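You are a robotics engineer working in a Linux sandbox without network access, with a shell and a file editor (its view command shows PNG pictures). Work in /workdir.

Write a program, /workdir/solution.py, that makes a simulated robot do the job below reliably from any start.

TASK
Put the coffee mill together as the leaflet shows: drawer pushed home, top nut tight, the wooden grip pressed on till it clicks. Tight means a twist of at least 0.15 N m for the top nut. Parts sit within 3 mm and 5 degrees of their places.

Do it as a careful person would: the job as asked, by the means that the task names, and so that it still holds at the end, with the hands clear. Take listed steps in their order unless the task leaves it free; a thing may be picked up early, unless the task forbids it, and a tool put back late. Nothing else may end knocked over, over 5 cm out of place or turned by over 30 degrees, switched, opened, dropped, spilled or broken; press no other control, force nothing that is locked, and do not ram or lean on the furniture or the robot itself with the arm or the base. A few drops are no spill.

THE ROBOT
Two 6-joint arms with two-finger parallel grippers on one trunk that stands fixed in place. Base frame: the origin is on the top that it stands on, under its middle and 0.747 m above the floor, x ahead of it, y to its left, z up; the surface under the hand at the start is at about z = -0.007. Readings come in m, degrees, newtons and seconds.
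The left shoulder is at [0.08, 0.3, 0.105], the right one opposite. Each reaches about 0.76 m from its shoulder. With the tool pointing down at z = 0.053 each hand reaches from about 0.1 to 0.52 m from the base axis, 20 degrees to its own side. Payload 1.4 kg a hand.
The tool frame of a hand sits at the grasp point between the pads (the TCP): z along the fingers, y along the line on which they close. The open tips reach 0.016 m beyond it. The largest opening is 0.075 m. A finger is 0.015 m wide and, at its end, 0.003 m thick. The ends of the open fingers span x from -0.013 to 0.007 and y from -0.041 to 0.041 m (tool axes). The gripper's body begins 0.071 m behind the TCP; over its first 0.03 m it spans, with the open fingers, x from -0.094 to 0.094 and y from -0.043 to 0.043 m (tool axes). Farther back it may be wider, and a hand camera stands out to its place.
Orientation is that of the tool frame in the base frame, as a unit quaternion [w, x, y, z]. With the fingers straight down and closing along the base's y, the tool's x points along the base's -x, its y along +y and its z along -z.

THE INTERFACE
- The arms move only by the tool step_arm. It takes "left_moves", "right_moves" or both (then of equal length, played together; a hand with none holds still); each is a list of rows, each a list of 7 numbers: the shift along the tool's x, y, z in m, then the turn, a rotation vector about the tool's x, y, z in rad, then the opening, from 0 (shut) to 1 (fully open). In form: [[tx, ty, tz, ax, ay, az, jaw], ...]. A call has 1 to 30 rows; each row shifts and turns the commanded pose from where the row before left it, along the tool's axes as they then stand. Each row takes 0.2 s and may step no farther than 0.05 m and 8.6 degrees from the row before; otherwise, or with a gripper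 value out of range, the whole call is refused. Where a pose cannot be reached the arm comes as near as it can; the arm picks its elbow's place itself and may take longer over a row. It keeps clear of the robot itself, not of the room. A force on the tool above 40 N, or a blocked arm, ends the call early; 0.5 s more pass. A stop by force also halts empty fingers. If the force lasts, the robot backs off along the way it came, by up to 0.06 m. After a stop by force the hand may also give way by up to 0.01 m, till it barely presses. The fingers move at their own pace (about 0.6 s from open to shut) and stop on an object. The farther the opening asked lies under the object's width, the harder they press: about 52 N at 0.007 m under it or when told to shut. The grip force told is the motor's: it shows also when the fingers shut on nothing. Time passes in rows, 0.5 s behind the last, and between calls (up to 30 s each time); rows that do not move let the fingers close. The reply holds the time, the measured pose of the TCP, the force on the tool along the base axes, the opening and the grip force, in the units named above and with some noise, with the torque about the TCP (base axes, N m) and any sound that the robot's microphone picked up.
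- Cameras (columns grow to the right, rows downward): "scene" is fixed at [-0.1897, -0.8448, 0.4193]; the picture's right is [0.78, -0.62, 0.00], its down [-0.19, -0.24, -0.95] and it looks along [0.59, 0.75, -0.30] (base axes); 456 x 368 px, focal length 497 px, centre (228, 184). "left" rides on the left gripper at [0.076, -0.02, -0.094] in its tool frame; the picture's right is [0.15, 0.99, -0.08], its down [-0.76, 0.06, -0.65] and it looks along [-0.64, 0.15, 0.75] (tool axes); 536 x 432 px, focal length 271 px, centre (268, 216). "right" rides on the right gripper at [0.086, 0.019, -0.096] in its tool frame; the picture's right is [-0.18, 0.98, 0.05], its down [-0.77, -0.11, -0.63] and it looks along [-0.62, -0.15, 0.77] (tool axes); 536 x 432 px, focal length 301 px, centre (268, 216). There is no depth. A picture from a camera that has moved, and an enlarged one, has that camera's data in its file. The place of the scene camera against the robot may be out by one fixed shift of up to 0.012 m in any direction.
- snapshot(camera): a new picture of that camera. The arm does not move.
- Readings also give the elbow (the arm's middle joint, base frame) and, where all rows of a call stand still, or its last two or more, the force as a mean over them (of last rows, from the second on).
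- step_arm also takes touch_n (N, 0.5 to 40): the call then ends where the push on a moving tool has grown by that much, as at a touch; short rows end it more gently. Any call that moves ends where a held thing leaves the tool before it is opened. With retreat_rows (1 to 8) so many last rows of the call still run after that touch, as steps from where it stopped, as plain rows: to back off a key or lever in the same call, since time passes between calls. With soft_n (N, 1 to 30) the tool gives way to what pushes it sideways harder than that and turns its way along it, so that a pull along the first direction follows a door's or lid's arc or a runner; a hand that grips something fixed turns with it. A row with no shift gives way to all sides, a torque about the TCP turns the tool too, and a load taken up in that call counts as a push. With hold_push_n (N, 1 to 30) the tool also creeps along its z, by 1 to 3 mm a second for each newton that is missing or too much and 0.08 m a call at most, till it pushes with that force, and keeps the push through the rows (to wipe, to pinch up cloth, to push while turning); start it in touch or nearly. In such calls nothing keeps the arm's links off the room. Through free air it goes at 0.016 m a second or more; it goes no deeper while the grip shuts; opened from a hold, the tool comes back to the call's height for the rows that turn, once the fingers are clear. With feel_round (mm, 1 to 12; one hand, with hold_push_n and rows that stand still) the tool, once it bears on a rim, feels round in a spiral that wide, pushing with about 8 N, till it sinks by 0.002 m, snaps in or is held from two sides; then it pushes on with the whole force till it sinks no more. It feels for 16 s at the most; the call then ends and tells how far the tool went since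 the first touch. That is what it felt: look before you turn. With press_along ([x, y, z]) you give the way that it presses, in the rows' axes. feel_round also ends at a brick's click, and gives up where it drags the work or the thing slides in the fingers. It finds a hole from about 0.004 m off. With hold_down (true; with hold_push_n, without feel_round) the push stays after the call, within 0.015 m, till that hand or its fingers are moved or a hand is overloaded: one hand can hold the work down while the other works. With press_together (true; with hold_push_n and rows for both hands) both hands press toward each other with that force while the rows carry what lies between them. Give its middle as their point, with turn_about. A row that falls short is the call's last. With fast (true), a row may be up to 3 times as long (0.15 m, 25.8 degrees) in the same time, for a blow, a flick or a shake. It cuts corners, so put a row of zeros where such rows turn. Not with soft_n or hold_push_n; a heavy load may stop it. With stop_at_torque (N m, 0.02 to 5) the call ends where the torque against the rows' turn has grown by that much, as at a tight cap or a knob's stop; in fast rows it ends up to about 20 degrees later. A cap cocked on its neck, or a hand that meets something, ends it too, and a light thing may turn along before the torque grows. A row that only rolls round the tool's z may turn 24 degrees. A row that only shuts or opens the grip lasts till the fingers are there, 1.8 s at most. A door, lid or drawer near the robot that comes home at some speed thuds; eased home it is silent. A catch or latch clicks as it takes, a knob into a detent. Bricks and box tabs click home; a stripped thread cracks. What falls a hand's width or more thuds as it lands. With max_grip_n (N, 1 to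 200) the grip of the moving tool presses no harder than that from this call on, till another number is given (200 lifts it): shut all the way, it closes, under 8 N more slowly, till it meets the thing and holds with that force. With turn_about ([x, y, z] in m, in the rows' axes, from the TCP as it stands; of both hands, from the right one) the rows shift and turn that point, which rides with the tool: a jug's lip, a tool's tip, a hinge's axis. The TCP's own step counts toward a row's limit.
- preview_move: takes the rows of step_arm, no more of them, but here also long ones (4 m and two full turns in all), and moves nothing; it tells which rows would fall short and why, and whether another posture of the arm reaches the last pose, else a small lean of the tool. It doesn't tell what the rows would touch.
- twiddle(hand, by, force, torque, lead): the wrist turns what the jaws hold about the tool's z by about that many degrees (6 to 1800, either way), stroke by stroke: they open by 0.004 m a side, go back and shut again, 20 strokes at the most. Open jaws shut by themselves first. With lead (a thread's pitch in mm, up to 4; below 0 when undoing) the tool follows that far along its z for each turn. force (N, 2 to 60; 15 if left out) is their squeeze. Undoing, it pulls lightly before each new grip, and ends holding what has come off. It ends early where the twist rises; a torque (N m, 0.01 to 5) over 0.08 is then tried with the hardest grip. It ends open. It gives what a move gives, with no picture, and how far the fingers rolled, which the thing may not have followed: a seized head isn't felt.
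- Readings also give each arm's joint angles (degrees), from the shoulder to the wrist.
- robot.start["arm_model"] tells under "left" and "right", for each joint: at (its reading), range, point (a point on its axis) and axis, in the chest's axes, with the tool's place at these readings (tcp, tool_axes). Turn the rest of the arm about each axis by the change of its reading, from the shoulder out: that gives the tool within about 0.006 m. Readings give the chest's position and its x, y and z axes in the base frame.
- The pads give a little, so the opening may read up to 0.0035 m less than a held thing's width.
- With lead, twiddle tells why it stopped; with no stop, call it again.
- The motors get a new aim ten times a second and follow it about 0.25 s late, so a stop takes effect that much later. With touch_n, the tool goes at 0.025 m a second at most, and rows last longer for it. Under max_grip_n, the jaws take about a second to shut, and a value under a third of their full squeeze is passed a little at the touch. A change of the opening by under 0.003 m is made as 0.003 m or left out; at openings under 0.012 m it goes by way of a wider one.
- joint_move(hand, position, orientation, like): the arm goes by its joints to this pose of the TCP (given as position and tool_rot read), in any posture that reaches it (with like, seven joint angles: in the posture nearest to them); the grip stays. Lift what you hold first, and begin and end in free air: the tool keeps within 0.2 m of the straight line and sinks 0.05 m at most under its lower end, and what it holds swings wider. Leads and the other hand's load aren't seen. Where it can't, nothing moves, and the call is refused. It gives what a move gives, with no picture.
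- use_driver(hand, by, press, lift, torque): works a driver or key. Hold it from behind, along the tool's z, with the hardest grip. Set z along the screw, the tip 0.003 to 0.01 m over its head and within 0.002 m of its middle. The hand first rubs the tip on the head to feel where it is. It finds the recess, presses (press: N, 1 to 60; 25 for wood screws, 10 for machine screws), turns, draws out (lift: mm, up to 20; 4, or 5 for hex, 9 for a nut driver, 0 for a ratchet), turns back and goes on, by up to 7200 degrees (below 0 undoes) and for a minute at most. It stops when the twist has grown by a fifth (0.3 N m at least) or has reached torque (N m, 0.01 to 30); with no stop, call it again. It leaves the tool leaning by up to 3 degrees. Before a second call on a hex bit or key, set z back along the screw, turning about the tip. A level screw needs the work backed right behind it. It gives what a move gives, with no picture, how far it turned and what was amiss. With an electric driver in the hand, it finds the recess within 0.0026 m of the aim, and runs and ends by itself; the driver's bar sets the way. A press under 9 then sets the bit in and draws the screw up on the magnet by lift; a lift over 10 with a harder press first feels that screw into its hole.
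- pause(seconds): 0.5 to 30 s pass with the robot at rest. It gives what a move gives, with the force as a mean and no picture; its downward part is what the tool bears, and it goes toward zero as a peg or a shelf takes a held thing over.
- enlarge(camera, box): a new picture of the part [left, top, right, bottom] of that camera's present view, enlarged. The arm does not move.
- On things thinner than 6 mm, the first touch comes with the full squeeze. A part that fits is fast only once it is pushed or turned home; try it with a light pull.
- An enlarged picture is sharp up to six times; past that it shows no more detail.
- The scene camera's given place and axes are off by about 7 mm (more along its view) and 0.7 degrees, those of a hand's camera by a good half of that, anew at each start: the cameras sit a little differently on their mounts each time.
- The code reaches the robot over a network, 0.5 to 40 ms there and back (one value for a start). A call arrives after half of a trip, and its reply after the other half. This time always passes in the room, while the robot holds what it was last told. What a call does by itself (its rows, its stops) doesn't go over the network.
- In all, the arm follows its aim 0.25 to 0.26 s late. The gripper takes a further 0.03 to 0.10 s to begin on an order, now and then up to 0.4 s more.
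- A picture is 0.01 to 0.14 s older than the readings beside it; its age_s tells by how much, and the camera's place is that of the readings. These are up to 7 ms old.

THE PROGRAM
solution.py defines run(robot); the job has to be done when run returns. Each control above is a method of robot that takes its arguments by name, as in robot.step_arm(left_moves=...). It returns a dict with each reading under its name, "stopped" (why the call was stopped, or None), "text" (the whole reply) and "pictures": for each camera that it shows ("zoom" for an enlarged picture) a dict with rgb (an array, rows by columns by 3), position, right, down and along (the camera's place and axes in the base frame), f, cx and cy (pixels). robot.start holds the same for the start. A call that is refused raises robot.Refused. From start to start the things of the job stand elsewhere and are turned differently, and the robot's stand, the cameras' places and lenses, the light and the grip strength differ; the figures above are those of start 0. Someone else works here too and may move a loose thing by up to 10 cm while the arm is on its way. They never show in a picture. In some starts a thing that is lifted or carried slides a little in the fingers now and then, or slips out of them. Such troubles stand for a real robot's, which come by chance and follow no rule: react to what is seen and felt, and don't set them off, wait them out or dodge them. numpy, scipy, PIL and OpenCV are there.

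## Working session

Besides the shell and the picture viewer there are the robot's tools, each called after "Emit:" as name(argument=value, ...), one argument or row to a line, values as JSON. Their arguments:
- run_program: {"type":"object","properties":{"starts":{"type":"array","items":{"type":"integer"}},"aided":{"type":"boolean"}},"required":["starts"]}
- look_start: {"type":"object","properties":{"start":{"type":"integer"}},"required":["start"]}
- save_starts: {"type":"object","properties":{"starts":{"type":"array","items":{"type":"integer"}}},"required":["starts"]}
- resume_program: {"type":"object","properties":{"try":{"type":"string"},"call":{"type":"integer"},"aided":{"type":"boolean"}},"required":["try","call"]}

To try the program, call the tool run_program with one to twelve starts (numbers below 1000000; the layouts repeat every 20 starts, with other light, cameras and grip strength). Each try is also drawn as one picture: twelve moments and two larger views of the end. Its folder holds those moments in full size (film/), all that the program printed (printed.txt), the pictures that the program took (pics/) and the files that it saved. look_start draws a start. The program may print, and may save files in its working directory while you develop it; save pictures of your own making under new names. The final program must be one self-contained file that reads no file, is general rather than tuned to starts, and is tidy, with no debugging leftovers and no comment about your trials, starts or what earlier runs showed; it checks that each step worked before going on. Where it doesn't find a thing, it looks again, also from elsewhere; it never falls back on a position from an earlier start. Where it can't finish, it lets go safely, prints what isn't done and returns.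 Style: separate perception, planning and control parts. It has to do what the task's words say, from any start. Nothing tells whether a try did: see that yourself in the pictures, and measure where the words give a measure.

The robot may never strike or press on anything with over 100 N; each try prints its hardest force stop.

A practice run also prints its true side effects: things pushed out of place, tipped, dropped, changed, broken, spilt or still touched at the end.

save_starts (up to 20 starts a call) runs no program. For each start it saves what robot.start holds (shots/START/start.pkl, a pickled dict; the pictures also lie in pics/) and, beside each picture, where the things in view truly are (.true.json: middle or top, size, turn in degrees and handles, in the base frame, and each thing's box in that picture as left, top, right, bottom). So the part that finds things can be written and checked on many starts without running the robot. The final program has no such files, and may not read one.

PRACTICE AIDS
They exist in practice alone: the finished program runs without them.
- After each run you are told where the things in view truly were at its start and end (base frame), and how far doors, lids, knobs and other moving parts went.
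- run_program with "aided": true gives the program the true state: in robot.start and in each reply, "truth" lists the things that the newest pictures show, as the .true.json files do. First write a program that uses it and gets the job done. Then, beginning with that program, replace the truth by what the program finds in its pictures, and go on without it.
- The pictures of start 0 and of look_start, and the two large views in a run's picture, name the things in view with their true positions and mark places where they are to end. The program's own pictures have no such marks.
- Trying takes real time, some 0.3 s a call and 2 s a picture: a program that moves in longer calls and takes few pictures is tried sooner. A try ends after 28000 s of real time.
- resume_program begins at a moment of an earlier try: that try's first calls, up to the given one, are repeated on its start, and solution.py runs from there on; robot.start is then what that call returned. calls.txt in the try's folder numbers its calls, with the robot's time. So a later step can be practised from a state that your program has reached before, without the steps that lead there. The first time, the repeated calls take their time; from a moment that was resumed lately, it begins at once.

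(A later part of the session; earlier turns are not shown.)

```bash
cd /workdir && cat src/50_planning.py
```

```text
# ---------------------------------------------------------------------------
# Planning: clearance, routes and viewpoints
# ---------------------------------------------------------------------------

FINGER_POINTS = np.array([
    (x, y, z) for z in (16, 9, 2, -11, -22, -34, -46)
    for x in np.linspace(7, np.interp(-z, (-16, 11, 34, 46), (-10, -28, -58, -94)), 2 + (16 - z) // 15)
    for y in (0, np.interp(-z, (-16, 11, 46), (3, 6, 21)))]) * MM
HAND_BALLS = np.array([(x, y, -70, 22) for x in (-84, -58, -32, -6) for y in (-45, -15, 15, 45)]
                      + [(-44, 0, z, 37) for z in (-110, -145, -180)] + [(-82, 0, -100, 26), (10, 0, -118, 14),
                                                                         (45, 0, -113, 16)]) * MM
TRUNK_BALLS = np.array([(-0.12 * z, 0, z, 0.058) for z in np.arange(0, 0.7, 0.05)])
FOOT_BALLS = np.array([(0, 0, 0, 0.065), *((0, y, -0.075, 0.065) for y in (-0.06, 0, 0.06))])  # from an arm's shoulder
ELBOW_UP = np.array([-180, -45, 30, -180, -180, -180]) * DEG  # beyond these angles an arm may flip into another posture
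FAR = 0.06  # clearances beyond this count as this


def joint_room(q):
    """How far the joints stay from their limits; negative or NaN where they can't get there."""
    return np.minimum(q - JOINT_MIN, JOINT_MAX - q).min(-1)


def arm_balls(arm, q):
    """Balls (centre and radius) that cover an arm, but for its fingers."""
    joints = apply(arm.calibration.base, arm_points(q))
    shares = [(0, s) for s in (0.4, 0.6, 0.8)] + [(1, s) for s in np.linspace(0, 1, 6)] + [(2, 0.6)]
    links = np.stack([joints[..., k, :] * (1 - s) + joints[..., k + 1, :] * s for k, s in shares], -2)
    wrist_motor = joints[..., 3:, :] - 0.065 * (turn(2, q[..., 0]) @ turn(1, q[..., 1:4].sum(-1)))[..., None, :3, 0]
    camera = apply(arm.calibration.mount, [0, 0, -13 * MM])
    hand = apply(arm.pose_at(q), np.vstack([HAND_BALLS[:, :3], camera]))
    return as_balls(np.concatenate([links, wrist_motor, hand], -2),
                    np.r_[np.full(len(shares), 0.05), 0.048, HAND_BALLS[:, 3], 0.023])


def as_balls(points, radii=0.0):
    return np.concatenate([points, np.broadcast_to(radii, points.shape[:-1])[..., None]], -1)


def finger_balls(arm, q, gap):
    one = FINGER_POINTS + [0, gap / 2, 0]
    return as_balls(apply(arm.pose_at(q), np.vstack([one, one * [1, -1, 1]])))


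def cover(arm, q, gap):
    """Balls that cover a whole arm."""
    return np.concatenate([arm_balls(arm, q), finger_balls(arm, q, gap)[..., ::3, :] + [0, 0, 0, 3 * MM]], -2)


def apart(balls, others):
    """For each row of balls, the least distance to any of the other balls."""
    others = np.reshape(others, (-1, 4))
    gaps = (cdist(balls[..., :3].reshape(-1, 3), others[:, :3]) - others[:, 3]).min(1)
    return (gaps.reshape(balls.shape[:-1]) - balls[..., 3]).min(-1)


def nearest(bodies, balls):
    """For each row of balls, the least distance to any of the bodies."""
    points, radii = balls[..., :3], balls[..., 3]
    out = np.full(points.shape[:-1], FAR)
    for body in bodies:
        corners = body.corners()
        beyond = np.maximum(corners.min(0) - points, points - corners.max(0)).max(-1)
        near = beyond - radii < np.minimum(out.min(-1, keepdims=True), FAR / 2)
        if near.any():
            out[near] = np.minimum(out[near], body.distance(points[near]) - radii[near])
    return out.min(-1)


def shortfall(value, least, enough):
    """A cost that is 0 where there is enough of something, 1 at the least that will do and infinite below it."""
    return np.where(value >= least, np.maximum(enough - value, 0) / (enough - least), np.inf)


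def posture_cost(arm, q):
    """What it costs for joints to be near their limits, or for the arm to reach far; worst of the first axis."""
    reach = norm(tool_pose(q)[..., :2, 3], axis=-1).max(0)
    room = np.minimum(joint_room(q), joint_room(q - arm.calibration.errors[:6]) + 1 * DEG).min(0)
    return 1.8 * shortfall(room, 4 * DEG, 16 * DEG) + np.fmax(reach - 0.42, 0) / 0.08


def levelled(q, verticals):
    """The postures with the tool turned on the spot till given directions (tool axes) point up, where it can."""
    tools = tool_pose(q)
    axes = np.cross(unit(verticals), tools[:, 2, :3])
    angles = np.arctan2(norm(axes, axis=1), (unit(verticals) * tools[:, 2, :3]).sum(1))
    tools[:, :3, :3] @= Rotation.from_rotvec(unit(axes) * angles[:, None]).as_matrix()
    level = joints_for(tools)
    return np.where(np.isfinite(level).all(1, keepdims=True), level, q)


def forced_sway(starts, ends):
    """How far the joints' limits make a load tip halfway between two postures."""
    verticals = tool_pose(starts)[:, 2, :3] + tool_pose(ends)[:, 2, :3]
    return np.maximum(5 * DEG - joint_room(levelled((starts + ends) / 2, verticals)), 0)


def cheapest(options):
    return min(options, key=lambda option: option.cost, default=None)


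def distance_from_site(sites, points):
    """How far some points are from the ground that the mill, its drawer and the hand behind that need."""
    local = apply(inverse(sites), points) / MM
    lane = np.where(local[..., 2] > 14, 155, 100)
    beyond = [np.abs(local[..., :2]) - 64,
              np.stack([np.abs(local[..., 0]) - 35, np.abs(local[..., 1] + lane) - lane], -1)]
    return norm(np.maximum(beyond, 0), axis=-1).min((0, 2)) * MM


@contextlib.contextmanager
def supposing(thing, attribute, value):
    """Plans as if something were otherwise."""
    real = getattr(thing, attribute)
    setattr(thing, attribute, value)
    try:
        yield
    finally:
        setattr(thing, attribute, real)


class Planner:
    """Finds postures and routes that keep an arm clear of everything."""

    def __init__(self, scene, arms):
        self.scene, self.arms = scene, list(arms)
        self.random = np.random.default_rng(1)
        self.whim = 0.0  # how much chance goes into the choices, so that one that keeps failing isn't repeated
        postures = self.random.uniform(np.array([-110, -45, 30, 10, -75, -110]) * DEG,
                                       np.array([110, 60, 140, 82, 75, 110]) * DEG, (150000, 6))
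        tools = tool_pose(postures)
        height, reach = tools[:, 2, 3], norm(tools[:, :2, 3], axis=1)
        sound = (tools[:, 2, 2] < -0.2) & (np.abs(height - 0.12) < 0.18) & (reach > 0.16)
        self.postures, self.tools = postures[sound], tools[sound]

    def other(self, arm):
        return next(other for other in self.arms if other is not arm)

    def clearance(self, arm, q, gap=None, load=None, part=None):
        """Least distance of the arm from all else, for each posture; `load` is a body posed in the tool frame.

        With `part`, the hand is about to take or place that part: the fingers may then come close to things,
        the load may touch what it goes on, and the other arm is taken to make way.
        """
        if gap is None:
            gap = arm.opening if arm.load is None else arm.gap
        solid, tips = arm_balls(arm, q), finger_balls(arm, q, gap)
        bodies = [body for body in self.scene.parts.values() if body not in (arm.load, part)]
        slack = 0 if part is None else 3 * MM
        out = np.minimum(nearest(bodies + [part] * (load is None and slack > 0), solid), nearest(bodies, tips) + slack)
        if load is not None:
            carried = as_balls(apply(arm.pose_at(q), load.skin()))
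            passed = [body for body in bodies if not slack or body not in self.scene.stack]
            out = np.minimum(out, nearest(passed, carried))
            tips = np.concatenate([tips, carried], -2)
        balls = np.concatenate([solid, tips], -2)
        room = self.scene.room.distance(balls[..., :3]) + slack * min(self.whim, 2)
        above_table = balls[..., 2] + 3 * slack * (balls[..., 3] == 0)
        other = self.other(arm)
        robot = [TRUNK_BALLS, FOOT_BALLS + [*arm.shoulder, 0], FOOT_BALLS + [*other.shoulder, 0.02]]
        if part is None:
            robot.append(cover(other, other.q, other.gap))
        moving = np.concatenate([solid[:, 3:], tips[:, ::3]], -2)
        folded = norm(moving[:, 8:, None, :3] - solid[:, None, :3, :3], axis=-1) - moving[:, 8:, 3:] - solid[0, 0, 3]
        return np.min([out, (np.minimum(room, above_table) - balls[..., 3]).min(1), apart(moving, np.vstack(robot)),
                       folded.min((1, 2))], axis=0)

    def route(self, arm, goal, margin=18 * MM):
        """Joint waypoints to a posture that keep a load level. Near its ends a route may be as tight as they are."""
        load = None if arm.load is None else arm.load.at(arm.hold)
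        ends = np.array([arm.q, goal])
        if not joint_room(goal) > 0:
            raise Trouble(f"a pose is out of the {arm.side} arm's reach")
        tight = self.clearance(arm, ends, load=load) - 1.5 * MM
        weights = np.array([1, 1, 1, 0.6, 0.5, 0.3])
        verticals = unit(np.linspace(*tool_pose(ends)[:, 2, :3], 120))

        def free(a, b):
            q = np.linspace(a, b, 2 + int(norm((b - a) * weights) / (2 * DEG)))
            need = np.minimum(margin, (tight + 0.06 * norm((q[:, None] - ends) * weights, axis=-1)).min(1))
            return all(np.all(self.clearance(arm, q[k::4], load=load) >= need[k::4])
                       for k in (0, 2, 1, 3) if k < len(q))

        def sway(q):
            return np.arccos((tool_pose(q)[..., 2, :3] @ verticals[::7].T).max(-1).clip(-1, 1)) * (load is not None)

        if sway(ends.mean(0)) < 8 * DEG and free(*ends):
            return [goal]
        raised = arm.joints_at(lifted(arm.pose_at(ends)[:, None], np.array([0.04, 0.09, 0.15]))).reshape(-1, 6)
        nodes = np.vstack([ends, raised[np.isfinite(raised).all(1)]])
        known, lowest = {}, np.maximum(np.minimum(ends.min(0), ELBOW_UP), JOINT_MIN + 5 * DEG)
        for scatter, most_sway in zip((0.15, 0.3, 0.5, 0.8), np.array([12, 17, 28, 180]) * DEG):
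            fresh = (ends[0] + np.linspace(-0.1, 1.1, len(verticals))[:, None] * (ends[1] - ends[0])
                     + self.random.normal([0, -0.5, -0.3, 0, 0, 0], size=(len(verticals), 6)) * scatter)
            nodes = np.vstack([nodes, fresh if load is None or most_sway > 1 else levelled(fresh, verticals)])
            nodes[2:] = np.clip(nodes[2:], lowest, JOINT_MAX - 5 * DEG)
            sways = np.maximum(sway((nodes + nodes[:, None]) / 2), np.maximum.outer(sway(nodes), sway(nodes)))
            costs = (cdist(nodes * weights, nodes * weights) + 0.05 + 8 * sways ** 2) * (sways < most_sway)
            shut = self.clearance(arm, nodes, load=load) < np.r_[-1, -1, np.full(len(nodes) - 2, margin)]
            costs[shut] = costs[:, shut] = 0
            for _ in range(120):
                for (i, j), is_free in known.items():
                    costs[i, j] = costs[j, i] = costs[i, j] * is_free
                before = dijkstra(costs, indices=1, return_predecessors=True)[1]
                if before[0] < 0:
                    break
                chain = [0]
                while chain[-1] != 1:
                    chain.append(before[chain[-1]])
                for pair in itertools.pairwise(chain):
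                    if pair not in known:
                        known[pair] = free(*nodes[list(pair)])
                if all(known[pair] for pair in itertools.pairwise(chain)):
                    return list(nodes[chain[1:]])
        raise Trouble(f"no free way for the {arm.side} arm")

    def viewpoint(self, arm, points, distance, elevation, merit=None, blockers=(), keep_off=None, floor=0.06):
        """A free posture from which the hand's camera sees the points.

        `merit` rates the directions from the points to the camera; the arm stays away from the balls `keep_off`
        and above the height `floor`.
        """
        cameras = arm.calibration.base @ self.tools @ arm.calibration.mount
        middle = np.mean(points, axis=0)
        local, offset = apply(inverse(cameras), middle), cameras[:, :3, 3] - middle
        across, down = (local[:, :2] / np.maximum(local[:, 2:], 1e-6)).T
        score = (-((norm(offset, axis=1) - distance) / 0.08) ** 2
                 - ((np.arcsin(unit(offset)[:, 2]) - elevation) / (18 * DEG)) ** 2
                 - 0.3 * norm(self.postures - arm.q, axis=1) + (merit(unit(offset)) if merit else 0))
        score -= 40 * (np.maximum(np.abs(across) - 0.5, 0) + np.maximum(np.abs(down + 0.25) - 0.2, 0)).clip(max=1)
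        score += self.random.uniform(0, 2 * self.whim, len(score))
        best, best_score = None, -np.inf
        for batch in np.argsort(-score)[:6000].reshape(-1, 20):
            if score[batch[0]] < best_score:
                break
            balls = cover(arm, self.postures[batch], 0)
            good = (balls[..., 2] - balls[..., 3])[:, 3:].min(1) > floor
            if keep_off is not None:
                good &= apart(balls, keep_off) > 0.04
            if good.any():
                good &= self.clearance(arm, self.postures[batch], 0) > 22 * MM
            for k in batch[good]:
                score[k] -= 12 * np.mean(np.any([body.hides(points, cameras[k, :3, 3]) for body in blockers], axis=0))
                if score[k] > best_score:
                    best, best_score = k, score[k]
        if best is None:
            raise Trouble(f"no place for the {arm.side} camera to look from")
        dbg("viewpoint", best_score, level=2)  #DBG
        return self.postures[best]

    def effort(self, arm, paths, gap, part, least=4 * MM):
        """What each of some tool paths to a part costs an arm."""
        q = arm.joints_at(paths.swapaxes(0, 1))
        costs = posture_cost(arm, q) + self.random.uniform(0, self.whim, len(paths))
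        live = np.isfinite(costs)
        if live.any():
            space = np.min([self.clearance(arm, some[live], gap, part=part) for some in q], axis=0)
            costs[live] += 2.2 * shortfall(space, least, 3 * least + 3 * MM)
        return costs

    def reach(self, paths, grasps, part):
        """Of some tool paths to a part, one for each grasp, the best as a transfer of the bare tool, or None."""
        totals = {arm: grasps.costs + self.effort(arm, paths, grasps.width, part) for arm in self.arms}
        return cheapest(Transfer(arm, grasps.tools[total.argmin()], grasps.width, paths[total.argmin()], total.min())
                        for arm, total in totals.items() if np.isfinite(total.min()))

    def taking(self, arm, body, grasps, least=1.5 * MM):
        tools = body.pose @ grasps.tools
        paths = np.stack([lifted(tools, hover_height(body, tools)), tools], 1)
        return self.effort(arm, paths, opening_for(grasps.width), body, least)

    def transfer(self, body, grasps, ways, way_costs=0.0):
        """The best arm, grasp and way, or None. A way lists the part's poses from free air to its place."""
        found, weight = [], WEIGHTS.get(self.scene.name_of(body), 0)
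        for arm in [arm for arm in self.arms if arm.load is body] or self.arms:
            if arm.load is body:
                grasps = Grasps(inverse(arm.hold)[None], np.zeros(1), grasps.width)
            puts = arm.joints_at(ways.swapaxes(0, 1)[:, :, None] @ grasps.tools)
            costs = grasps.costs + np.reshape(way_costs, (-1, 1)) + posture_cost(arm, puts)
            if arm.load is not body:
                live = np.isfinite(costs).any(0)
                costs[:, live] += self.taking(arm, body, replace(grasps, tools=grasps.tools[live]))
                way, grasp = np.nonzero(np.isfinite(costs))
                takes = arm.joints_at(lifted(body.pose @ grasps.tools, 30 * MM))
                if len(way):
                    costs[way, grasp] += (1 + weight) * forced_sway(takes[grasp], puts[0, way, grasp]) / (40 * DEG)
            order = np.argsort(costs, axis=None)[:min(200, np.isfinite(costs).sum())]
            for way, grasp in zip(*np.unravel_index(order, costs.shape)):
                load = body.at(inverse(grasps.tools[grasp]))
                if self.clearance(arm, puts[:, way, grasp], grasps.width + 8 * MM, load, body).min() > 3 * MM:
                    found.append(Transfer(arm, grasps.tools[grasp], grasps.width, ways[way], costs[way, grasp]))
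                    break
        return cheapest(found)

    def fitting(self, name):
        """The transfer that brings a part to its place on the mill, or None."""
        body = self.scene.parts[name]
        return self.transfer(body, grasps_for(name, body), ways_for(name, self.scene.parts))

    def push(self):
        """The fingertips' way behind the drawer's knob, from well clear of it to just beyond home."""
        options, parts = pushers(), self.scene.parts
        out, up = drawer_out(parts["mill"], parts["drawer"].pose), misplacement("drawer", parts)[1] / MM
        paths = drawer_pose(parts["mill"], [out + 24, out + 8, -6], [8, up, 0]) @ options.tools[:, None]
        return self.reach(paths, options, parts["drawer"])

    def clamp(self):
        options, parts = clamps(self.scene.parts["crank"]), self.scene.parts
        paths = parts["crank"].pose @ options.tools[:, None] @ lifted(np.eye(4), np.array([-40 * MM, 0]))
        return self.reach(paths, options, parts["grip"])

    def nut_turns(self):
        """The ways in which a hand can turn the nut."""
        nut = self.scene.parts["nut"]
        for arm, side, pitch in itertools.product(self.arms, np.array([0, -15, 15]) * DEG, np.array([30, 36]) * DEG):
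            yaw = heading(arm.shoulder - nut.middle()) + side
            way = lifted(nut_tools(nut, yaw, pitch), np.array([28 * MM, 0]))
            q = arm.joints_at(np.concatenate([way, nut_tools(nut, yaw + STROKE, pitch)]))
            cost = posture_cost(arm, q) + (abs(side) + 3 * pitch - 90 * DEG) / (60 * DEG)
            if np.isfinite(cost) and self.clearance(arm, q, opening_for(24 * MM), part=nut).min() >= 5 * MM:
                yield NutWork(arm, way, yaw, pitch, cost)

    def nut_work(self):
        """How to turn the nut and hold the crank back, so that the crank's end stays where it is easy to reach."""
        mill, crank, nut = (self.scene.parts[name] for name in ("mill", "crank", "nut"))
        found = []
        for work in self.nut_turns():
            arm, helper = work.arm, self.other(work.arm)
            swept = cover(arm, arm.joints_at(np.concatenate([work.way, work.tools(nut, STROKE)])), opening_for(24 * MM))
            for azimuth in heading(helper.shoulder - nut.middle()) + np.arange(-45, 46, 10) * DEG:
                post = post_tools(mill, azimuth)
                q, from_crank = helper.joints_at(post), abs(wrap(azimuth - heading(crank.pose[:3, 0])))
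                cost = work.cost + posture_cost(helper, q) + shortfall(from_crank, 17 * DEG, 25 * DEG)
                if np.isfinite(cost):
                    cost += (2 * shortfall(apart(cover(helper, q, 0), swept).min(), 8 * MM, 30 * MM)
                             + shortfall(self.clearance(helper, q, 0, part=crank).min(), 6 * MM, 20 * MM))
                if np.isfinite(cost):
                    found.append(replace(work, cost=cost, post=post, azimuth=azimuth))
        return cheapest(found)

    def site(self, fixed):
        """Where the mill should stand, and the names of the parts in the way there; `fixed` ones have to stay."""
        mill = self.scene.parts["mill"]
        grid = np.meshgrid(np.arange(0.255, 0.42, 0.015), np.arange(-0.12, 0.13, 0.015), 0, ALL_ROUND)
        sites = np.concatenate([[mill.pose], (shift(np.stack(grid[:3], -1)) @ turn(2, grid[3])).reshape(-1, 4, 4)])
        reach = np.max([norm(sites[:, :2, 3] - arm.shoulder[:2], axis=1) for arm in self.arms], axis=0)
        costs = np.maximum(reach - 0.39, 0) / 0.025 + norm(sites[:, :2, 3] - mill.pose[:2, 3], axis=1) / 0.3
        costs[1:] += 1.6 + np.abs(wrap(heading(sites[1:, :3, 0]) - heading(mill.pose[:3, 0]))) / np.pi
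        costs += shortfall(self.scene.room.distance(apply(sites, mill.shape.skin)).min(1), 18 * MM, 50 * MM)
        live = np.isfinite(costs)
        with supposing(self.scene, "parts", {}):
            mills, nowhere = mill.at(sites[live, None]), mill.at(shift(-UP))
            costs[live] += np.min([sum(self.effort(arm, lane_tools(mills, up), 0, nowhere, least)
                                       for up, least in ((0, 5 * MM), (45, 14 * MM))) for arm in self.arms], axis=0)
        crowding = {name: 1.2 * np.minimum(shortfall(distance_from_site(sites, body.skin()), 16 * MM, 45 * MM), 1)
                    for name, body in self.scene.parts.items() if body not in self.scene.stack}
        costs += sum(some * (1 + 9 * (name in fixed) * some ** 4) for name, some in crowding.items())
        best = np.inf, None, []
        for k in np.argsort(costs)[:40]:
            if costs[k] < best[0] - 0.3:
                names = [name for name in crowding if self.hinders(name, mill.at(sites[k]))]
                names.sort(key=lambda name: name == "drawer")
                total = costs[k] + sum(20 if name in fixed else 1.2 - crowding[name][k] for name in names)
                best = min(best, (total, sites[k], names), key=lambda option: option[0])
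        if best[1] is None:
            raise Trouble("no place where the mill could be worked on")
        dbg("site", best[1][:3, 3] / MM, heading(best[1][:3, 0]) / DEG, "cost", best[0], costs[0], best[2])  #DBG
        return best[1:]

    def hinders(self, name, mill):
        """Whether a part would be in the way of a mill and its drawer, or too near it to be taken."""
        body, hopper = self.scene.parts[name], self.scene.parts["hopper"]
        space = distance_from_site(mill.pose[None], body.skin())[0]
        if space < 16 * MM or space > 0.1 or name == "holder":
            return space < 16 * MM
        tower = {"mill": mill}
        if name not in ("drawer", "shaft", "ring", "hopper"):
            tower["hopper"] = hopper.at(stacked(mill, [SEATED["hopper"] + 10])[0, 0])
        with supposing(self.scene, "parts", tower):
            return min(self.taking(arm, body, grasps_for(name, body), 5 * MM).min() for arm in self.arms) > 2.2

    def mill_move(self, site):
        """The transfer that brings the mill to its site, turned as nearly right as one grasp allows."""
        mill = self.scene.parts["mill"]
        ways = lifted((site @ turn(2, ALL_ROUND))[:, None], np.array([25 * MM, 0]))
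        return self.transfer(mill, grasps_for("mill", mill), ways, 2 * np.abs(wrap(ALL_ROUND)) + 2 * (ALL_ROUND > 0))

    def aside(self, name, site):
        """The transfer that sets a part down clear of the mill's site, where it is easy to take.

        What has tipped over is stood up if one grasp will do; what is upside down is first tipped onto its side.
        What hangs askew in a hand is set down as it hangs, if nothing else can be done.
        """
        body = self.scene.parts[name]
        tip = min(RESTS[name], key=lambda tip: abs(tip * DEG - lean(body.pose)))
        move = self.setting_down(name, site, np.unique([min(tip, 110), RESTS[name][0]]) * DEG)
        if move is None and any(arm.load is body for arm in self.arms):
            move = self.setting_down(name, site, np.array([lean(body.pose)]))
        return move

    def setting_down(self, name, site, tips):
        body = self.scene.parts[name]
        axes = apply(turn(2, heading(body.pose[:3, 2])) @ turn(1, tips), UP)
        models = [body.at(aligned(body.pose, axis)) for axis in axes]
        rests = np.array([shift(-model.middle() * [1, 1, 0]) @ settled(model) for model in models])
        radius = max(norm(body.at(rest).skin()[:, :2], axis=1).max() for rest in rests)
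        spots = ground_cells(np.array([[0.1, -0.6], [0.5, 0.61]]), 0.02).reshape(-1, 3)
        others = np.vstack([other.skin() for other in self.scene.parts.values() if other is not body])
        space = np.min([cdist(spots[:, :2], others[:, :2]).min(1), self.scene.room.bare(spots),
                        distance_from_site(shift(-spots) @ site, [[0, 0, 0]])], axis=0) - radius
        reach = np.min([norm(spots[:, :2] - arm.shoulder[:2], axis=1) for arm in self.arms], axis=0)
        costs = (2 * shortfall(space, 12 * MM, 60 * MM) + ((reach - 0.3) / 0.09) ** 2
                 + norm(spots[:, :2] - body.middle()[:2], axis=1) / 0.3)
        found = []
        for _ in range(10):
            k = costs.argmin()
            if costs[k] >= min([move.cost - 1 for move in found], default=np.inf):
                break
            poses = shift(spots[k]) @ turn(2, ALL_ROUND[::2]) @ rests[:, None]
            ways = lifted(poses.reshape(-1, 1, 4, 4), np.array([30 * MM, 0]))
            way_costs = costs[k] + np.concatenate([self.follow_up(name, some, site) for some in poses])
            found += filter(None, (self.transfer(body, grasps, ways, way_costs + 0.7 * min(rank, 1))
                                   for rank, grasps in enumerate([grasps_for(name, body), *spare_grasps(name, body)])))
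            costs[norm(spots - spots[k], axis=1) < 0.07] = np.inf
        return cheapest(found)

    def follow_up(self, name, poses, site):
        """What it will cost to fit a part from each of some poses all round, if need be after turning it once more."""
        parts, arms, costs = self.scene.parts, [copy.copy(arm) for arm in self.arms], []
        for arm in arms:
            arm.load = None
        with supposing(parts["mill"], "pose", site), supposing(self, "arms", arms):
            for pose in poses[:1] if name in ROUND and lean(poses[0]) < 5 * DEG else poses:
                with supposing(parts[name], "pose", pose):
                    costs.append(getattr(self.fitting(name), "cost", 12))
        turns = np.abs(wrap(ALL_ROUND[::2] - ALL_ROUND[::2, None]))
        return (costs + 3 * (turns > 0) + turns).min(1)
```

```bash
cd /workdir && cat src/48_grasps.py | sed -n 1,260p
```

```text
# ---------------------------------------------------------------------------
# Planning: grasps and places
# ---------------------------------------------------------------------------

PAD = np.array([0, 0, 9 * MM])  # the middle of the fingertips' pads, in the tool frame
PITCHES, BOTH_WAYS = np.arange(-30, 36, 5) * DEG, np.array([0, np.pi])
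SEATED = {  # how high (mm) each part rests once it is put on; the nut and the grip have farther to go from there
    "shaft": 59, "ring": 89.8, "hopper": 89.6, "lid": 145, "collar": 167, "crank": 178, "nut": 195.4, "grip": 186.7}
WEIGHTS = {"mill": 6.0, "drawer": 0.5, "shaft": 1.0, "ring": 1.0, "hopper": 1.5, "lid": 1.0, "crank": 0.6}  # N
SEAT_TOP, SHAFT_LENGTH, CRANK_RADIUS = 103, 140, 80.2  # mm
POST_RADIUS = 66 * MM  # how near to the shaft the fingers come that keep the crank from turning
STROKE = np.linspace(52, -52, 14) * DEG  # the hand's turn on the nut
DRAWER_HOME, DRAWER_GRASP, DRAWER_LENGTH = np.array([0, -53, 12]), np.array([0, 10, 18]), 96.8  # mm
OVER_SHAFT = SEATED["shaft"] + SHAFT_LENGTH + 10
GIRTHS = {  # how far down (mm) to take a round part, and how wide it is there
    "ring": ((0, 0, 14), 41.2), "lid": ((0, 0, 12), 22.8), "collar": ((0, 0, 2), 28), "nut": ((0, 0, 5), 23.4),
    "grip": ((0, 0, 14), 26)}
WAISTS = {  # the same for a part that has tipped over
    "grip": ((0, 0, 22), 26), "shaft": ((0, 0, 80), 9.6), "nut": ((0, 0, 11), 23.4), "collar": ((0, 0, 7), 28),
    "ring": ((0, 0, 20), 41.2)}

# The narrow places on a part's way down: a height on the part, and the point (mm) of another part that it has to pass.
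SHAFT_TIP = "shaft", (0, 0, SHAFT_LENGTH)
GATES = {
    "shaft": (0, "mill", (0, 0, 68)), "ring": (0, "mill", (0, 0, SEAT_TOP)), "hopper": (39, *SHAFT_TIP),
    "lid": (3, *SHAFT_TIP), "collar": (0, *SHAFT_TIP), "crank": (0, *SHAFT_TIP), "nut": (0, *SHAFT_TIP),
    "grip": (0, "crank", (CRANK_RADIUS, 0, 27.5))}


def pinch(point, yaw, pitch):
    """Tool poses whose pads are over a point and whose tips reach down to it.

    The camera side faces `yaw`, and a positive pitch lowers it.
    """
    below_pad = np.maximum(6.5 * np.sin(pitch), -10 * np.sin(pitch)) * MM + 7 * MM * np.cos(pitch)
    return lifted(shift(point) @ turn(2, yaw) @ turn(1, pitch) @ turn(0, np.pi), below_pad) @ shift(-PAD)


@dataclass
class Grasps:
    """Ways to take a part: tool poses in the part's frame, and what each one costs."""
    tools: np.ndarray
    costs: np.ndarray
    width: float


def pinches(body, point, width, yaws=ALL_ROUND, pitches=PITCHES, best=10 * DEG):
    yaw, pitch = (a.ravel() for a in np.meshgrid(yaws, pitches))
    return Grasps(pinch(np.array(point) * MM * body.scale, yaw, pitch), np.abs(pitch - best) / (30 * DEG),
                  width * MM * body.scale)


def pinches_from_above(body, point, width, yaws, best):
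    """Grasps with the pads on a point of a body, whichever way up it lies; the yaws are those against the table."""
    level = pinches(body, (0, 0, 0), width, yaws, best=best)
    level.tools[:, :3, 3] += np.maximum(body.point(point) - apply(level.tools, PAD), [-np.inf, -np.inf, 0.5 * MM])
    return replace(level, tools=inverse(body.pose) @ level.tools)


def grasps_for(name, body):
    if name in WAISTS and lean(body.pose) > 40 * DEG:
        yaws = heading(body.pose[:3, 2]) + BOTH_WAYS if lying(body) else ALL_ROUND
        return pinches_from_above(body, *WAISTS[name], yaws, -25 * DEG)
    if name == "mill":
        return pinches(body, (0, 0, 92), 58.6, ALL_ROUND[np.abs(np.cos(ALL_ROUND)) > 0.4], best=0)
    if name == "drawer":
        return pinches(body, DRAWER_GRASP, 56.8, [-np.pi / 2], np.arange(20, 46, 5) * DEG, best=35 * DEG)
    if name == "shaft":
        return pinches(body, (0, 0, 92), 9.6, pitches=np.arange(-30, 61, 10) * DEG, best=30 * DEG)
    if name == "hopper":
        rim = pinches(body, (0, 41.7, 48), 2, BOTH_WAYS, np.arange(30, 61, 5) * DEG, best=35 * DEG)
        return Grasps((turn(2, ALL_ROUND)[:, None] @ rim.tools).reshape(-1, 4, 4), np.tile(rim.costs, len(ALL_ROUND)),
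                      rim.width)
    if name == "crank":
        return pinches(body, (0, 0, 2), 18.8, np.array([-30, 30, 150, 210]) * DEG, best=20 * DEG)
    return pinches(body, *GIRTHS[name], best=20 * DEG)


def spare_grasps(name, body):
    """More ways to take a part, which will do for moving it on the table."""
    pitches, along = np.arange(-50, 51, 5) * DEG, heading(body.pose[:3, 2])
    if name == "drawer":
        return [pinches(body, (0, y, 14), 56.8, BOTH_WAYS + np.pi / 2, pitches) for y in (12, 45, 80)] + [
            pinches(body, (0, 94.4, 14), 4.7, BOTH_WAYS)]
    if name == "crank":
        return [pinches(body, (45, 0, 1.5), 11, BOTH_WAYS, pitches),
                pinches(body, (CRANK_RADIUS, 0, 11), 5.8, ALL_ROUND[np.abs(np.sin(ALL_ROUND)) > 0.6], pitches)]
    if name == "hopper" and lying(body):
        return [pinches_from_above(body, (0, 0, 10), 67.4, along + BOTH_WAYS, 0)]
    if name == "shaft" and lying(body):
        return [pinches_from_above(body, (0, 0, z), 9.6, along + BOTH_WAYS, 0) for z in (60, 105)]
    if name == "grip" and lying(body):
        return [pinches_from_above(body, *WAISTS[name], along + np.array([-25, 25, 155, 205]) * DEG, 0)]
    if name in ROLLING and lying(body):
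        height = body.shape.high[2] / MM
        return [pinches_from_above(body, (0, 0, height / 2), height, along + np.pi / 2 + BOTH_WAYS, 0)]
    return [pinches(body, *GIRTHS[name], np.arange(0, 360, 7.5) * DEG, pitches)] if name in GIRTHS else []


def opening_for(width):
    return min(width + 18 * MM, FULL_GAP)


def hover_height(body, tool):
    """How far above a grasp the fingers are well clear of the part, and a part on the mill has come off."""
    free_at = (SEAT_TOP + 14 if body.shape is SHAPES["shaft"] else OVER_SHAFT) * MM
    off = free_at - body.pose[2, 3] if body.pose[2, 3] > 0.05 else 0
    return np.maximum(body.skin()[:, 2].max() + 24 * MM - apply(tool, PAD)[..., 2], max(off, 30 * MM))


def stacked(mill, heights, yaws=ALL_ROUND):
    """Poses on the mill's axis: for each yaw, one at each of the heights (mm)."""
    return mill.pose @ turn(2, yaws)[:, None] @ lifted(np.eye(4), np.array(heights) * MM * mill.scale)


def drawer_pose(mill, out, up=0.0):
    """The drawer's pose when it is pulled out and raised by so much (mm)."""
    out, up = np.broadcast_arrays(out, up)
    return mill.pose @ shift((DRAWER_HOME + np.stack([0 * out, -out, up], -1)) * MM * mill.scale)


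def drawer_out(mill, pose):
    """How far (mm) a drawer at this pose is pulled out."""
    return DRAWER_HOME[1] - (inverse(mill.pose) @ pose)[1, 3] / (MM * mill.scale)


def place_for(name, parts, yaw):
    """The pose in which a part rests on the mill, turned by a yaw against it."""
    if name == "drawer":
        return drawer_pose(parts["mill"], np.clip(drawer_out(parts["mill"], parts[name].pose), 0, 85))
    pose = stacked(parts["mill"], [SEATED[name]], np.array([yaw]))[0, 0]
    if name == "grip":
        pose[:2, 3] = parts["crank"].point((CRANK_RADIUS, 0, 8))[:2]
    return pose


def seats_for(name, parts):
    """The poses, on the mill or in the holder, that a part may have dropped into from where it was last seen."""
    body, seats = parts[name], []
    if name in (*SEATED, "drawer"):
        seats.append(place_for(name, parts, yaw_on(parts["mill"], body.pose)))
    if name == "shaft":
        seats.append(lifted(parts["holder"].pose, SHAFT_IN_HOLDER))
    return [seat for seat in seats if norm((seat - body.pose)[:2, 3]) < 0.03]


def gate_for(name, parts, yaw):
    """The pose in which a part comes to the narrow place that it has to pass."""
    mouth, target, point = GATES[name]
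    pose = parts["mill"].pose @ turn(2, yaw)
    pose[:3, 3] = parts[target].point(point)
    return pose @ shift([0, 0, -mouth * MM * parts[name].scale])


def misplacement(name, parts):
    """How far a part is beside its place and above it, and how far it leans."""
    pose = inverse(place_for(name, parts, 0)) @ parts[name].pose
    return norm(pose[:2, 3]), pose[2, 3], lean(pose)


def in_place(name, parts):
    """Whether a part rests where it should. The crank droops, and the nut may rock, till the nut is down."""
    beside, above, tilt = misplacement(name, parts)
    if name == "drawer":
        return bool(beside < 5 * MM and above < 4 * MM and tilt < 17 * DEG)
    loose = name in ("crank", "nut")
    lowest, highest = -(10 if name == "nut" else 3) * MM, (2.3 + loose) * MM
    return bool(beside < 4 * MM and lowest < above < highest and tilt < (5 + 4 * loose) * DEG)


def lane_tools(mill, up):
    """The hand behind the drawer, when that is right out and when it is home."""
    return drawer_pose(mill, [112, 0], up) @ pinch(DRAWER_GRASP * MM, -np.pi / 2, 35 * DEG)


def ways_for(name, parts):
    """The ways by which a part can come to its place on the mill."""
    mill = parts["mill"]
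    if name == "drawer":
        return drawer_pose(mill, [[112, 112, 28]], [45, 1.5, 1.5])
    if name == "shaft":
        return stacked(mill, [SEAT_TOP + 14, SEATED[name]], np.arange(6) * 60 * DEG)
    if name == "ring":
        ways = np.repeat(stacked(mill, [OVER_SHAFT + 8, 170, 140, 110, SEATED[name]], np.array([0, np.pi])), 2, 0)
        for way, base in zip(ways, itertools.cycle(ARM_BASES.values())):
            tilt = from_twist(np.r_[0, 0, 0, 25 * DEG * unit(np.cross(mill.pose[:3, 3] - base[:3, 3], UP))])
            for pose in way[:2]:
                middle = apply(pose, [0, 0, 7 * MM])
                pose[:] = about(middle, tilt) @ pose
        return ways
    if name == "crank":
        yaws = wrap(yaw_on(mill, parts["shaft"].pose) + np.arange(6) * 60 * DEG)
        return stacked(mill, [OVER_SHAFT, SEATED[name]], yaws)
    if name == "grip":
        yaw = yaw_on(mill, parts["crank"].pose)
        pin = mill.at(mill.pose @ turn(2, yaw) @ shift([CRANK_RADIUS * MM * mill.scale, 0, 0]))
        return stacked(pin, [SEATED["crank"] + 37, SEATED[name]])
    return stacked(mill, [OVER_SHAFT, SEATED[name]])


def pushers():
    """Tool poses, in the drawer's frame, in which nearly shut fingertips touch its knob."""
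    yaw, pitch = (a.ravel() for a in np.meshgrid(np.array([-20, 0, 20]) * DEG, np.array([35, 45, 55]) * DEG))
    tools = (shift(np.array([0, -17.4, 10]) * MM) @ turn(2, yaw - np.pi / 2) @ turn(1, pitch) @ turn(0, np.pi)
             @ shift([3 * MM, 0, -TIP]))
    return Grasps(tools, (np.abs(yaw) + np.abs(pitch - 45 * DEG)) / (15 * DEG), 6 * MM)


def nut_tools(nut, yaws, pitch):
    return pinch(nut.point((0, 0, 5)), np.asarray(yaws), np.full(np.shape(yaws), pitch))


def post_tools(mill, azimuth):
    """Shut fingers that point at the shaft: first outside the crank's circle, then in its way."""
    points = mill.point((0, 0, 172)) + np.outer([0.11, POST_RADIUS], apply(turn(2, azimuth), [mill.scale, 0, 0]))
    return pinch(points, azimuth - 5 * DEG, 75 * DEG)


def clamps(crank):
    """Level tool poses, in the crank's frame, in which the open fingers lie over the grip and under the crank's end."""
    yaw, roll = (a.ravel() for a in np.meshgrid(ALL_ROUND, [np.pi / 2, -np.pi / 2]))
    middle = np.array([CRANK_RADIUS, 0, 21.7]) * MM * crank.scale
    return Grasps(shift(middle) @ turn(2, yaw) @ turn(1, np.pi / 2) @ turn(2, roll) @ shift(-PAD), 0 * yaw, FULL_GAP)


@dataclass
class Transfer:
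    """Which arm takes a part, how, and through which poses the part comes to its place."""
    arm: object
    grasp: np.ndarray
    width: float
    stations: np.ndarray
    cost: float


@dataclass
class NutWork:
    """Which arm turns the nut, from where, and how the other one holds the crank back."""
    arm: object
    way: np.ndarray
    yaw: float
    pitch: float
    cost: float
    post: np.ndarray = None
    azimuth: float = 0.0

    def tools(self, nut, turns):
        """The tool poses on the nut, for some turns of the hand from the middle of its stroke."""
        return nut_tools(nut, self.yaw + turns, self.pitch)
```

```bash
cd /workdir && cat src/40_scene.py src/42_tracking.py
```

```text
# ---------------------------------------------------------------------------
# Perception: the scene
# ---------------------------------------------------------------------------

@dataclass
class Looks:
    """How a part shows in the pictures."""
    support: float  # the share of its edges that the pictures have to confirm
    proof: float  # and the share in close-ups, where it is found anew
    period: int = 1  # the turn (degrees) after which its outline is much the same
    twins: int = 1  # how many turns are easily taken for each other
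    tint: tuple = None


LOOKS = {  # in the order in which they are looked for
    "mill": Looks(0.38, 0.48, 90, 4),
    "hopper": Looks(0.33, 0.45),
    "lid": Looks(0.48, 0.58),
    "drawer": Looks(0.42, 0.55, 360, 2),
    "crank": Looks(0.42, 0.55, 360, 2, (-1.35, -0.04, -0.12)),
    "collar": Looks(0.42, 0.55, tint=(-0.35, 0.15, 0.7)),
    "holder": Looks(0.55, 0.65, 90, tint=(-0.3, 0.13, 0.16)),
    "grip": Looks(0.55, 0.65, 360, 2, (-0.4, 0.26, 0.36)),
    "nut": Looks(0.45, 0.55, tint=(-0.25, 0.17, 0.72)),
    "ring": Looks(0.34, 0.5, 180, tint=(-1.05, 0, 0)),
    "shaft": Looks(0.4, 0.44, 360)}
RESTS = {name: [0] for name in LOOKS} | {  # how far (degrees) each part may lie tipped, the likeliest first
    "grip": [77, 0], "shaft": [95], "nut": [0, 90, 180], "collar": [0, 90], "ring": [0, 90, 180], "hopper": [0, 80]}
LEANS = {name: [18, 36, 58] for name in LOOKS} | {  # and how far when it has fallen against something
    "drawer": [17, -17, 34, -34], "crank": [15, -15, 30, -30], "shaft": [79, 111, 62, 128], "grip": [100]}
ROLLING = ("grip", "nut", "collar", "ring")
TINT_SPREAD = np.array([0.35, 0.08, 0.16])
SHAFT_IN_HOLDER = 6.3 * MM


def settled(body):
    """The body's pose, raised or lowered till it rests on the table."""
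    edges = body.shape.edges
    return lifted(body.pose, -(apply(body.pose, edges[:, :3] * body.scale)[:, 2] - edges[:, 13] * body.scale).min())


def lying(body):
    return abs(body.pose[2, 2]) < 0.8


def yaw_on(mill, pose):
    return heading((inverse(mill.pose) @ pose)[..., :3, 0])


def doorway(x, y, z):
    return (np.abs(x) < 31) & (y < -43) & (z > 14) & (z < 50)


class Scene:
    """Where the parts are, in a frame whose z = 0 is the table."""

    def __init__(self):
        self.parts = {}
        self.room = None
        self.stack = []  # the mill and the parts that are on it
        self.lost = set()  # the names of the parts that aren't where they were last seen
        self.fallen = set()  # and of those that may not rest flat on the table

    def name_of(self, body):
        return next(name for name, part in self.parts.items() if part is body)

    def group(self, name):
        """A part, and those that go wherever it goes."""
        if name == "mill" and self.stack:
            return self.stack
        if name in ("holder", "shaft") and "shaft" in self.parts:
            holder, shaft = self.parts["holder"], self.parts["shaft"]
            if holder.distance(shaft.point([(0, 0, 5)]))[0] < -8 * MM:
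                return [holder, shaft] if name == "holder" else [shaft, holder]
        return [self.parts[name]] if name in self.parts else []

    def put(self, name, found):
        """Takes note of where a part has been found."""
        motion = found.pose @ inverse(self.parts.setdefault(name, found).pose)
        for body in self.group(name)[:1 if name == "shaft" else None]:
            body.pose = motion @ body.pose
        self.lost.discard(name)
        if name == "mill" and not self.stack:
            self.stack.append(found)
        if name == "holder" and "shaft" not in self.parts:
            self.put("shaft", Body(SHAPES["shaft"], lifted(found.pose, SHAFT_IN_HOLDER), found.scale))

    def lose(self, name):
        self.lost.add(self.name_of(self.group(name)[-1]) if name == "shaft" else name)
        self.fallen |= self.lost - {"mill", "holder"}
        if self.parts[name] in self.stack[1:]:
            self.stack.remove(self.parts[name])
        return Trouble(f"the {name} isn't where it was")

    def others(self, name):
        """The parts that are known to be where they are, but for one and those that go with it."""
        return [body for other, body in self.parts.items() if body not in self.group(name) and other not in self.lost]

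    def model(self, name, tip=0, axis=0):
        """A part that rests on the table, tipped by so many degrees."""
        body = Body(SHAPES[name], turn(axis, tip * DEG), self.parts["mill"].scale if "mill" in self.parts else 1.0)
        return body.at(settled(body))

    def search(self, name, volume):
        """The matches for a part that lies on the table, the best first."""
        looks, bodies, scores = LOOKS[name], [], []
        fallen = name in self.fallen
        leans = itertools.product(LEANS[name] * fallen, (0, 1) if name in ("drawer", "crank") else (0,))
        for tip, axis in [*itertools.product(RESTS[name], (0,)), *leans]:
            if max(scores, default=0) > looks.support + 0.2 * (name in self.parts or name == "grip"):
                break
            model = self.model(name, tip, axis)
            step = 3 * MM / norm(model.corners()[0] - model.middle())
            for pose in volume.candidates(model, np.arange(0, (360 if tip % 180 else looks.period) * DEG, step)):
                for body, score in self.matches(name, model.at(pose), volume.views):
                    bodies.append(body)
                    scores.append(score - 0.03 * (tip != RESTS[name][0]) - 0.04 * (tip not in RESTS[name]))
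        best = peaks(scores, np.array([body.middle() for body in bodies]), 0.03, 3, looks.support - 0.06 * fallen)
        dbg("search", name, *[np.r_[scores[k] * 100, bodies[k].middle() / MM, lean(bodies[k].pose) / DEG] for k in best])  #DBG
        return [bodies[k] for k in best]

    def suspects(self, name, volume):
        """The poses at which a closer look for a lost part is worth while; first those where the table was bare."""
        found, model = self.search(name, volume), self.model(name, RESTS[name][0])
        if name not in ROLLING:
            return found
        spots = self.room.strangers(volume.views, self.others(name), volume.area)
        first = [next((body for body in found if norm((body.middle() - spot)[:2]) < 20 * MM),
                      model.at(shift((spot - model.middle()) * [1, 1, 0]) @ model.pose)) for spot in spots]
        return list(dict.fromkeys(first[:1] + found[:1] + first + found))

    def matches(self, name, guess, views):
        """Fits a part from a guess at its pose, in each of the turns that look alike; yields it with its score."""
        looks, group, others, middle = LOOKS[name], self.group(name), self.others(name), guess.middle()
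        views = nearest_views(views, middle, 20 if name == "mill" else 9)
        fallen = name in self.fallen
        if len(views) < 2 or any(other.distance(guess.skin()).min() < -(1.5 + 5 * fallen) * MM
                                 or norm(other.middle() - middle) < 12 * MM for other in others):
            return
        in_clutter = self.room is not None and self.room.distance(middle * [[1, 1, 0]])[0] < 0
        odd = norm((tint(guess, views) - looks.tint) / TINT_SPREAD) if looks.tint else 0
        twins = 2 if lying(guess) else looks.twins
        for yaw in np.arange(twins if odd < 7 else 0) * 2 * np.pi / twins:
            body = guess.at(about(middle, turn(2, yaw)) @ guess.pose)
            bodies = [body] + [rider.at(body.pose @ inverse(group[0].pose) @ rider.pose) for rider in group[1:]]
            freedom = Freedom(bodies, spread(3, 2, 4 * fallen, 5 * (lying(guess) or looks.period > 1)), middle)
            try:
                fit = Fit(bodies, views, [freedom], others, 0.015 * ("mill" not in self.parts)).run()
            except Trouble:
                continue
            score = fit.support(body if name == "holder" else None) - 0.06 * max(odd - 2, 0) - 0.1 * in_clutter
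            if name == "mill" and len(bodies) > 1:
                score -= 0.1 * abs(wrap(yaw_on(group[0], body.pose)))
            elif name == "mill":
                confirmed, visible = fit.tally(where=doorway)
                score += 0.3 * (confirmed - 0.35 * visible) / (visible + 40)
            dbg("candidate", name, middle / MM, lean(body.pose) / DEG, fit.support(), score, level=3)  #DBG
            yield body, score

    def level(self, views, calibrations):
        """Fits the table's plane and the parts' common scale, and makes that plane z = 0."""
        bodies = [body for name, body in self.parts.items() if name != "shaft"]
        height = np.median([(body.pose - settled(body))[2, 3] for body in bodies])
        table = Body(None, shift([0.3, 0, height]))
        for body in bodies:
            body.pose = lifted(settled(body), height)
        freedoms = [Freedom([table, *bodies], spread(0, 2, 0.4, 0))]
        freedoms += [Freedom([body], spread(1.5, 0, 0, 1.5)) for body in bodies]
        for _ in range(2):
            Fit(bodies, views, freedoms, scale_spread=0.015).run(search=False)
        change = shift([0.3, 0, 0]) @ inverse(table.pose)
        for thing in (*bodies, *views):
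            thing.pose = change @ thing.pose
        if "shaft" in self.parts:
            holder, shaft = self.parts["holder"], self.parts["shaft"]
            shaft.pose, shaft.scale = lifted(holder.pose, SHAFT_IN_HOLDER), holder.scale
        for calibration in calibrations:
            calibration.told_base = change @ calibration.told_base
        dbg("level", to_twist(table.pose)[2:] / [MM, DEG, DEG, DEG], "scale %.4f" % bodies[0].scale)  #DBG
        return change
# ---------------------------------------------------------------------------
# Perception: close looks
#
# The first view is that of the working hand. Its camera stays fixed in a fit,
# so that all poses come out as that arm sees them.
# ---------------------------------------------------------------------------

SPINDLE = ("shaft", "collar", "crank", "nut", "grip")  # the parts that turn together


def lugs(x, y, z):
    return (np.abs(x) > 21) & (np.abs(y) < 4)


def lug_scan(name, within=90):
    return {"yaws": np.arange(-within, within + 1, 15) * DEG, "where": lugs} if name == "ring" else {}


def flats(x, y, z):
    return (z > 118.6) & (z < 129.8)


def crank_end(x, y, z):
    return x > 30


def all_round(body):
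    """Points around the room that a body takes up as it turns about its axis."""
    return apply(body.pose @ turn(2, ALL_ROUND[::3]) @ inverse(body.pose), body.corners(1.2)).reshape(-1, 3)


def yaw_spread(name, degrees):
    return 0 if name in ROUND else degrees


def refit_standing(scene, name, views, least=0.0):
    """Refines the pose of a part on the table, with all that goes with it; returns the fit if it is there."""
    body, group = scene.parts[name], scene.group(name)
    doubt = spread(2.5, 0.6, 0, 4 if lying(body) else yaw_spread(name, 3))
    freedoms = [Freedom(group, doubt + spread(0, 1, 3, 0) * (name in scene.fallen), body.middle())]
    bodies = [body]
    if name == "shaft" and len(group) > 1:
        bodies = group
        freedoms.append(Freedom([body], spread(0.5, 0.5, 1.2, 0)))
    freedoms += camera_freedoms(views[1:])
    return best_fit(bodies, views, freedoms, scene.parts.values(), max(least, LOOKS[name].support), **lug_scan(name))


def refit_tumbled(scene, name, views):
    """Fits a part that has been found again, whichever way up it may rest there; tells whether it is there."""
    body = scene.parts[name]
    found, cameras = copy.copy(body), [(view, view.pose) for view in views]
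    guesses = [found.pose]
    for tip in RESTS[name] * (len(RESTS[name]) > 1):
        for yaw in ALL_ROUND[::3] if tip % 180 else [0]:
            model = body.at(turn(2, heading(found.pose[:3, 2]) + yaw) @ turn(1, tip * DEG))
            guesses.append(shift((found.middle() - model.middle()) * [1, 1, 0]) @ settled(model))
    best, best_score = [(body, found.pose)], 0
    for guess in guesses:
        body.pose = guess
        fit = refit_standing(scene, name, views, LOOKS[name].proof)
        off_table = abs((body.pose - settled(body))[2, 3]) / MM
        dbg("tumbled", name, lean(body.pose) / DEG, fit and fit.support(), off_table, level=3)  #DBG
        if fit and (score := fit.support() - 0.03 * max(off_table - 1.5, 0)) > best_score:
            best, best_score = fit.poses(), score
        restore(cameras)
    restore(best)
    return best_score > 0


def is_gone(scene, name, view):
    """Whether a picture plainly shows a part's place on the table, and the part isn't there."""
    body = copy.copy(scene.parts[name])
    others = [other for other in scene.parts.values() if other is not scene.parts[name]]
    pixels, depth = view.project(body.corners())
    if not (view.contains(pixels).all() and 0 < depth.mean() < 0.55):
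        return False
    if len(outline(body, view, others + view.gripper() + view.others).rows) <= 0.7 * len(outline(body, view).rows):
        return False
    fit = Fit([body], [view], [Freedom([body], spread(3, 1, 0, yaw_spread(name, 3)), body.middle())], others).run()
    dbg("glance", name, view.side, fit.support(), level=3)  #DBG
    return fit.support() < 0.55 * LOOKS[name].support


def stack_freedoms(scene, stack, pivot):
    """How the mill may be off with all that is on it, and how its shaft may lean and turn."""
    freedoms = [Freedom(stack, spread(1.5, 1, 0, 0.7), pivot)]
    spindle = [scene.parts[name] for name in SPINDLE if scene.parts[name] in stack]
    if spindle:
        held_upright = scene.parts["hopper"] in stack
        freedoms.append(Freedom(spindle, spread(0.3, 0.2, 0.3 if held_upright else 1.5, 2.5 * held_upright)))
    return freedoms


def refit_held(scene, name, pad, views, over_mill):
    """Refines how a part sits in the hand and, over the mill, where that is; tells whether all of it shows."""
    held, under = scene.parts[name], scene.stack if over_mill else []
    freedoms = [Freedom([held], spread(1.2, 1.2, 2, yaw_spread(name, 2)), pad)]
    if over_mill:
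        freedoms += stack_freedoms(scene, under, pad)
    fit = best_fit([held, *under], views, freedoms + camera_freedoms(views[1:]), scene.parts.values(),
                   LOOKS[name].support - 0.05, **lug_scan(name, 30))
    if fit is not None and over_mill and name == "grip":
        return fit.support(scene.parts["crank"], crank_end) > 0.3
    return fit is not None and fit.support() > 0.3


def refit_mounted(scene, name, views, yaws=(), where=None, margin=-0.08):
    """Refines the pose of a part on the mill against the parts under it; returns the fit if it is there."""
    body = scene.parts[name]
    under = [other for other in scene.stack if other is not body]
    freedoms = [Freedom([body], spread(1, 1.5, 2, yaw_spread(name, 4))), *stack_freedoms(scene, [*under, body], None),
                *camera_freedoms(views[1:])]
    return best_fit([body, *under], views, freedoms, (), LOOKS[name].support + margin, yaws, where)


def refit_flats(scene, views):
    """Finds how the shaft is turned; tells whether it is there."""
    shaft, yaws = scene.parts["shaft"], np.arange(0, 60, 6) * DEG
    return refit_mounted(scene, "shaft", views) and best_fit(
        [shaft], views, [Freedom([shaft], spread(0.15, 0.15, 0, 3))], scene.stack, 0.3, yaws, flats)


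def refit_crank(scene, views):
    """Finds which way the crank on the mill points; tells whether it is there."""
    fit = refit_mounted(scene, "crank", views, ALL_ROUND, crank_end)
    return fit is not None and fit.support(scene.parts["crank"], crank_end) > 0.4


def refit_finished(scene, views):
    """Finds how the finished mill's spindle is turned, and where it stands in its play; tells whether it shows."""
    crank, nut, hopper, lid = (scene.parts[name] for name in ("crank", "nut", "hopper", "lid"))
    spindle = [scene.parts[name] for name in SPINDLE]
    freedoms = [Freedom(spindle, spread(0.7, 0.5, 0.5, 4), nut.middle()), Freedom(scene.stack, spread(1.5, 1, 0, 0.7)),
                Freedom([hopper, lid, *spindle], spread(1.5, 0.5, 0, 0)), *camera_freedoms(views[1:])]
    bodies = sorted(scene.stack, key=lambda body: body is not crank)
    fit = best_fit(bodies, views, freedoms, (), LOOKS["crank"].support - 0.08, ALL_ROUND, crank_end)
    return fit is not None and fit.support(crank, crank_end) > 0.4


def refit_fallen(scene, name, views):
    """Fits a part that may have dropped into its seat, or nearly; tells whether it is there."""
    if len(scene.group(name)) > 1:
        return refit_standing(scene, name, views, LOOKS[name].proof)
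    if name == "crank":
        return refit_crank(scene, views)
    return refit_mounted(scene, name, views, **lug_scan(name), margin=0.05)
```

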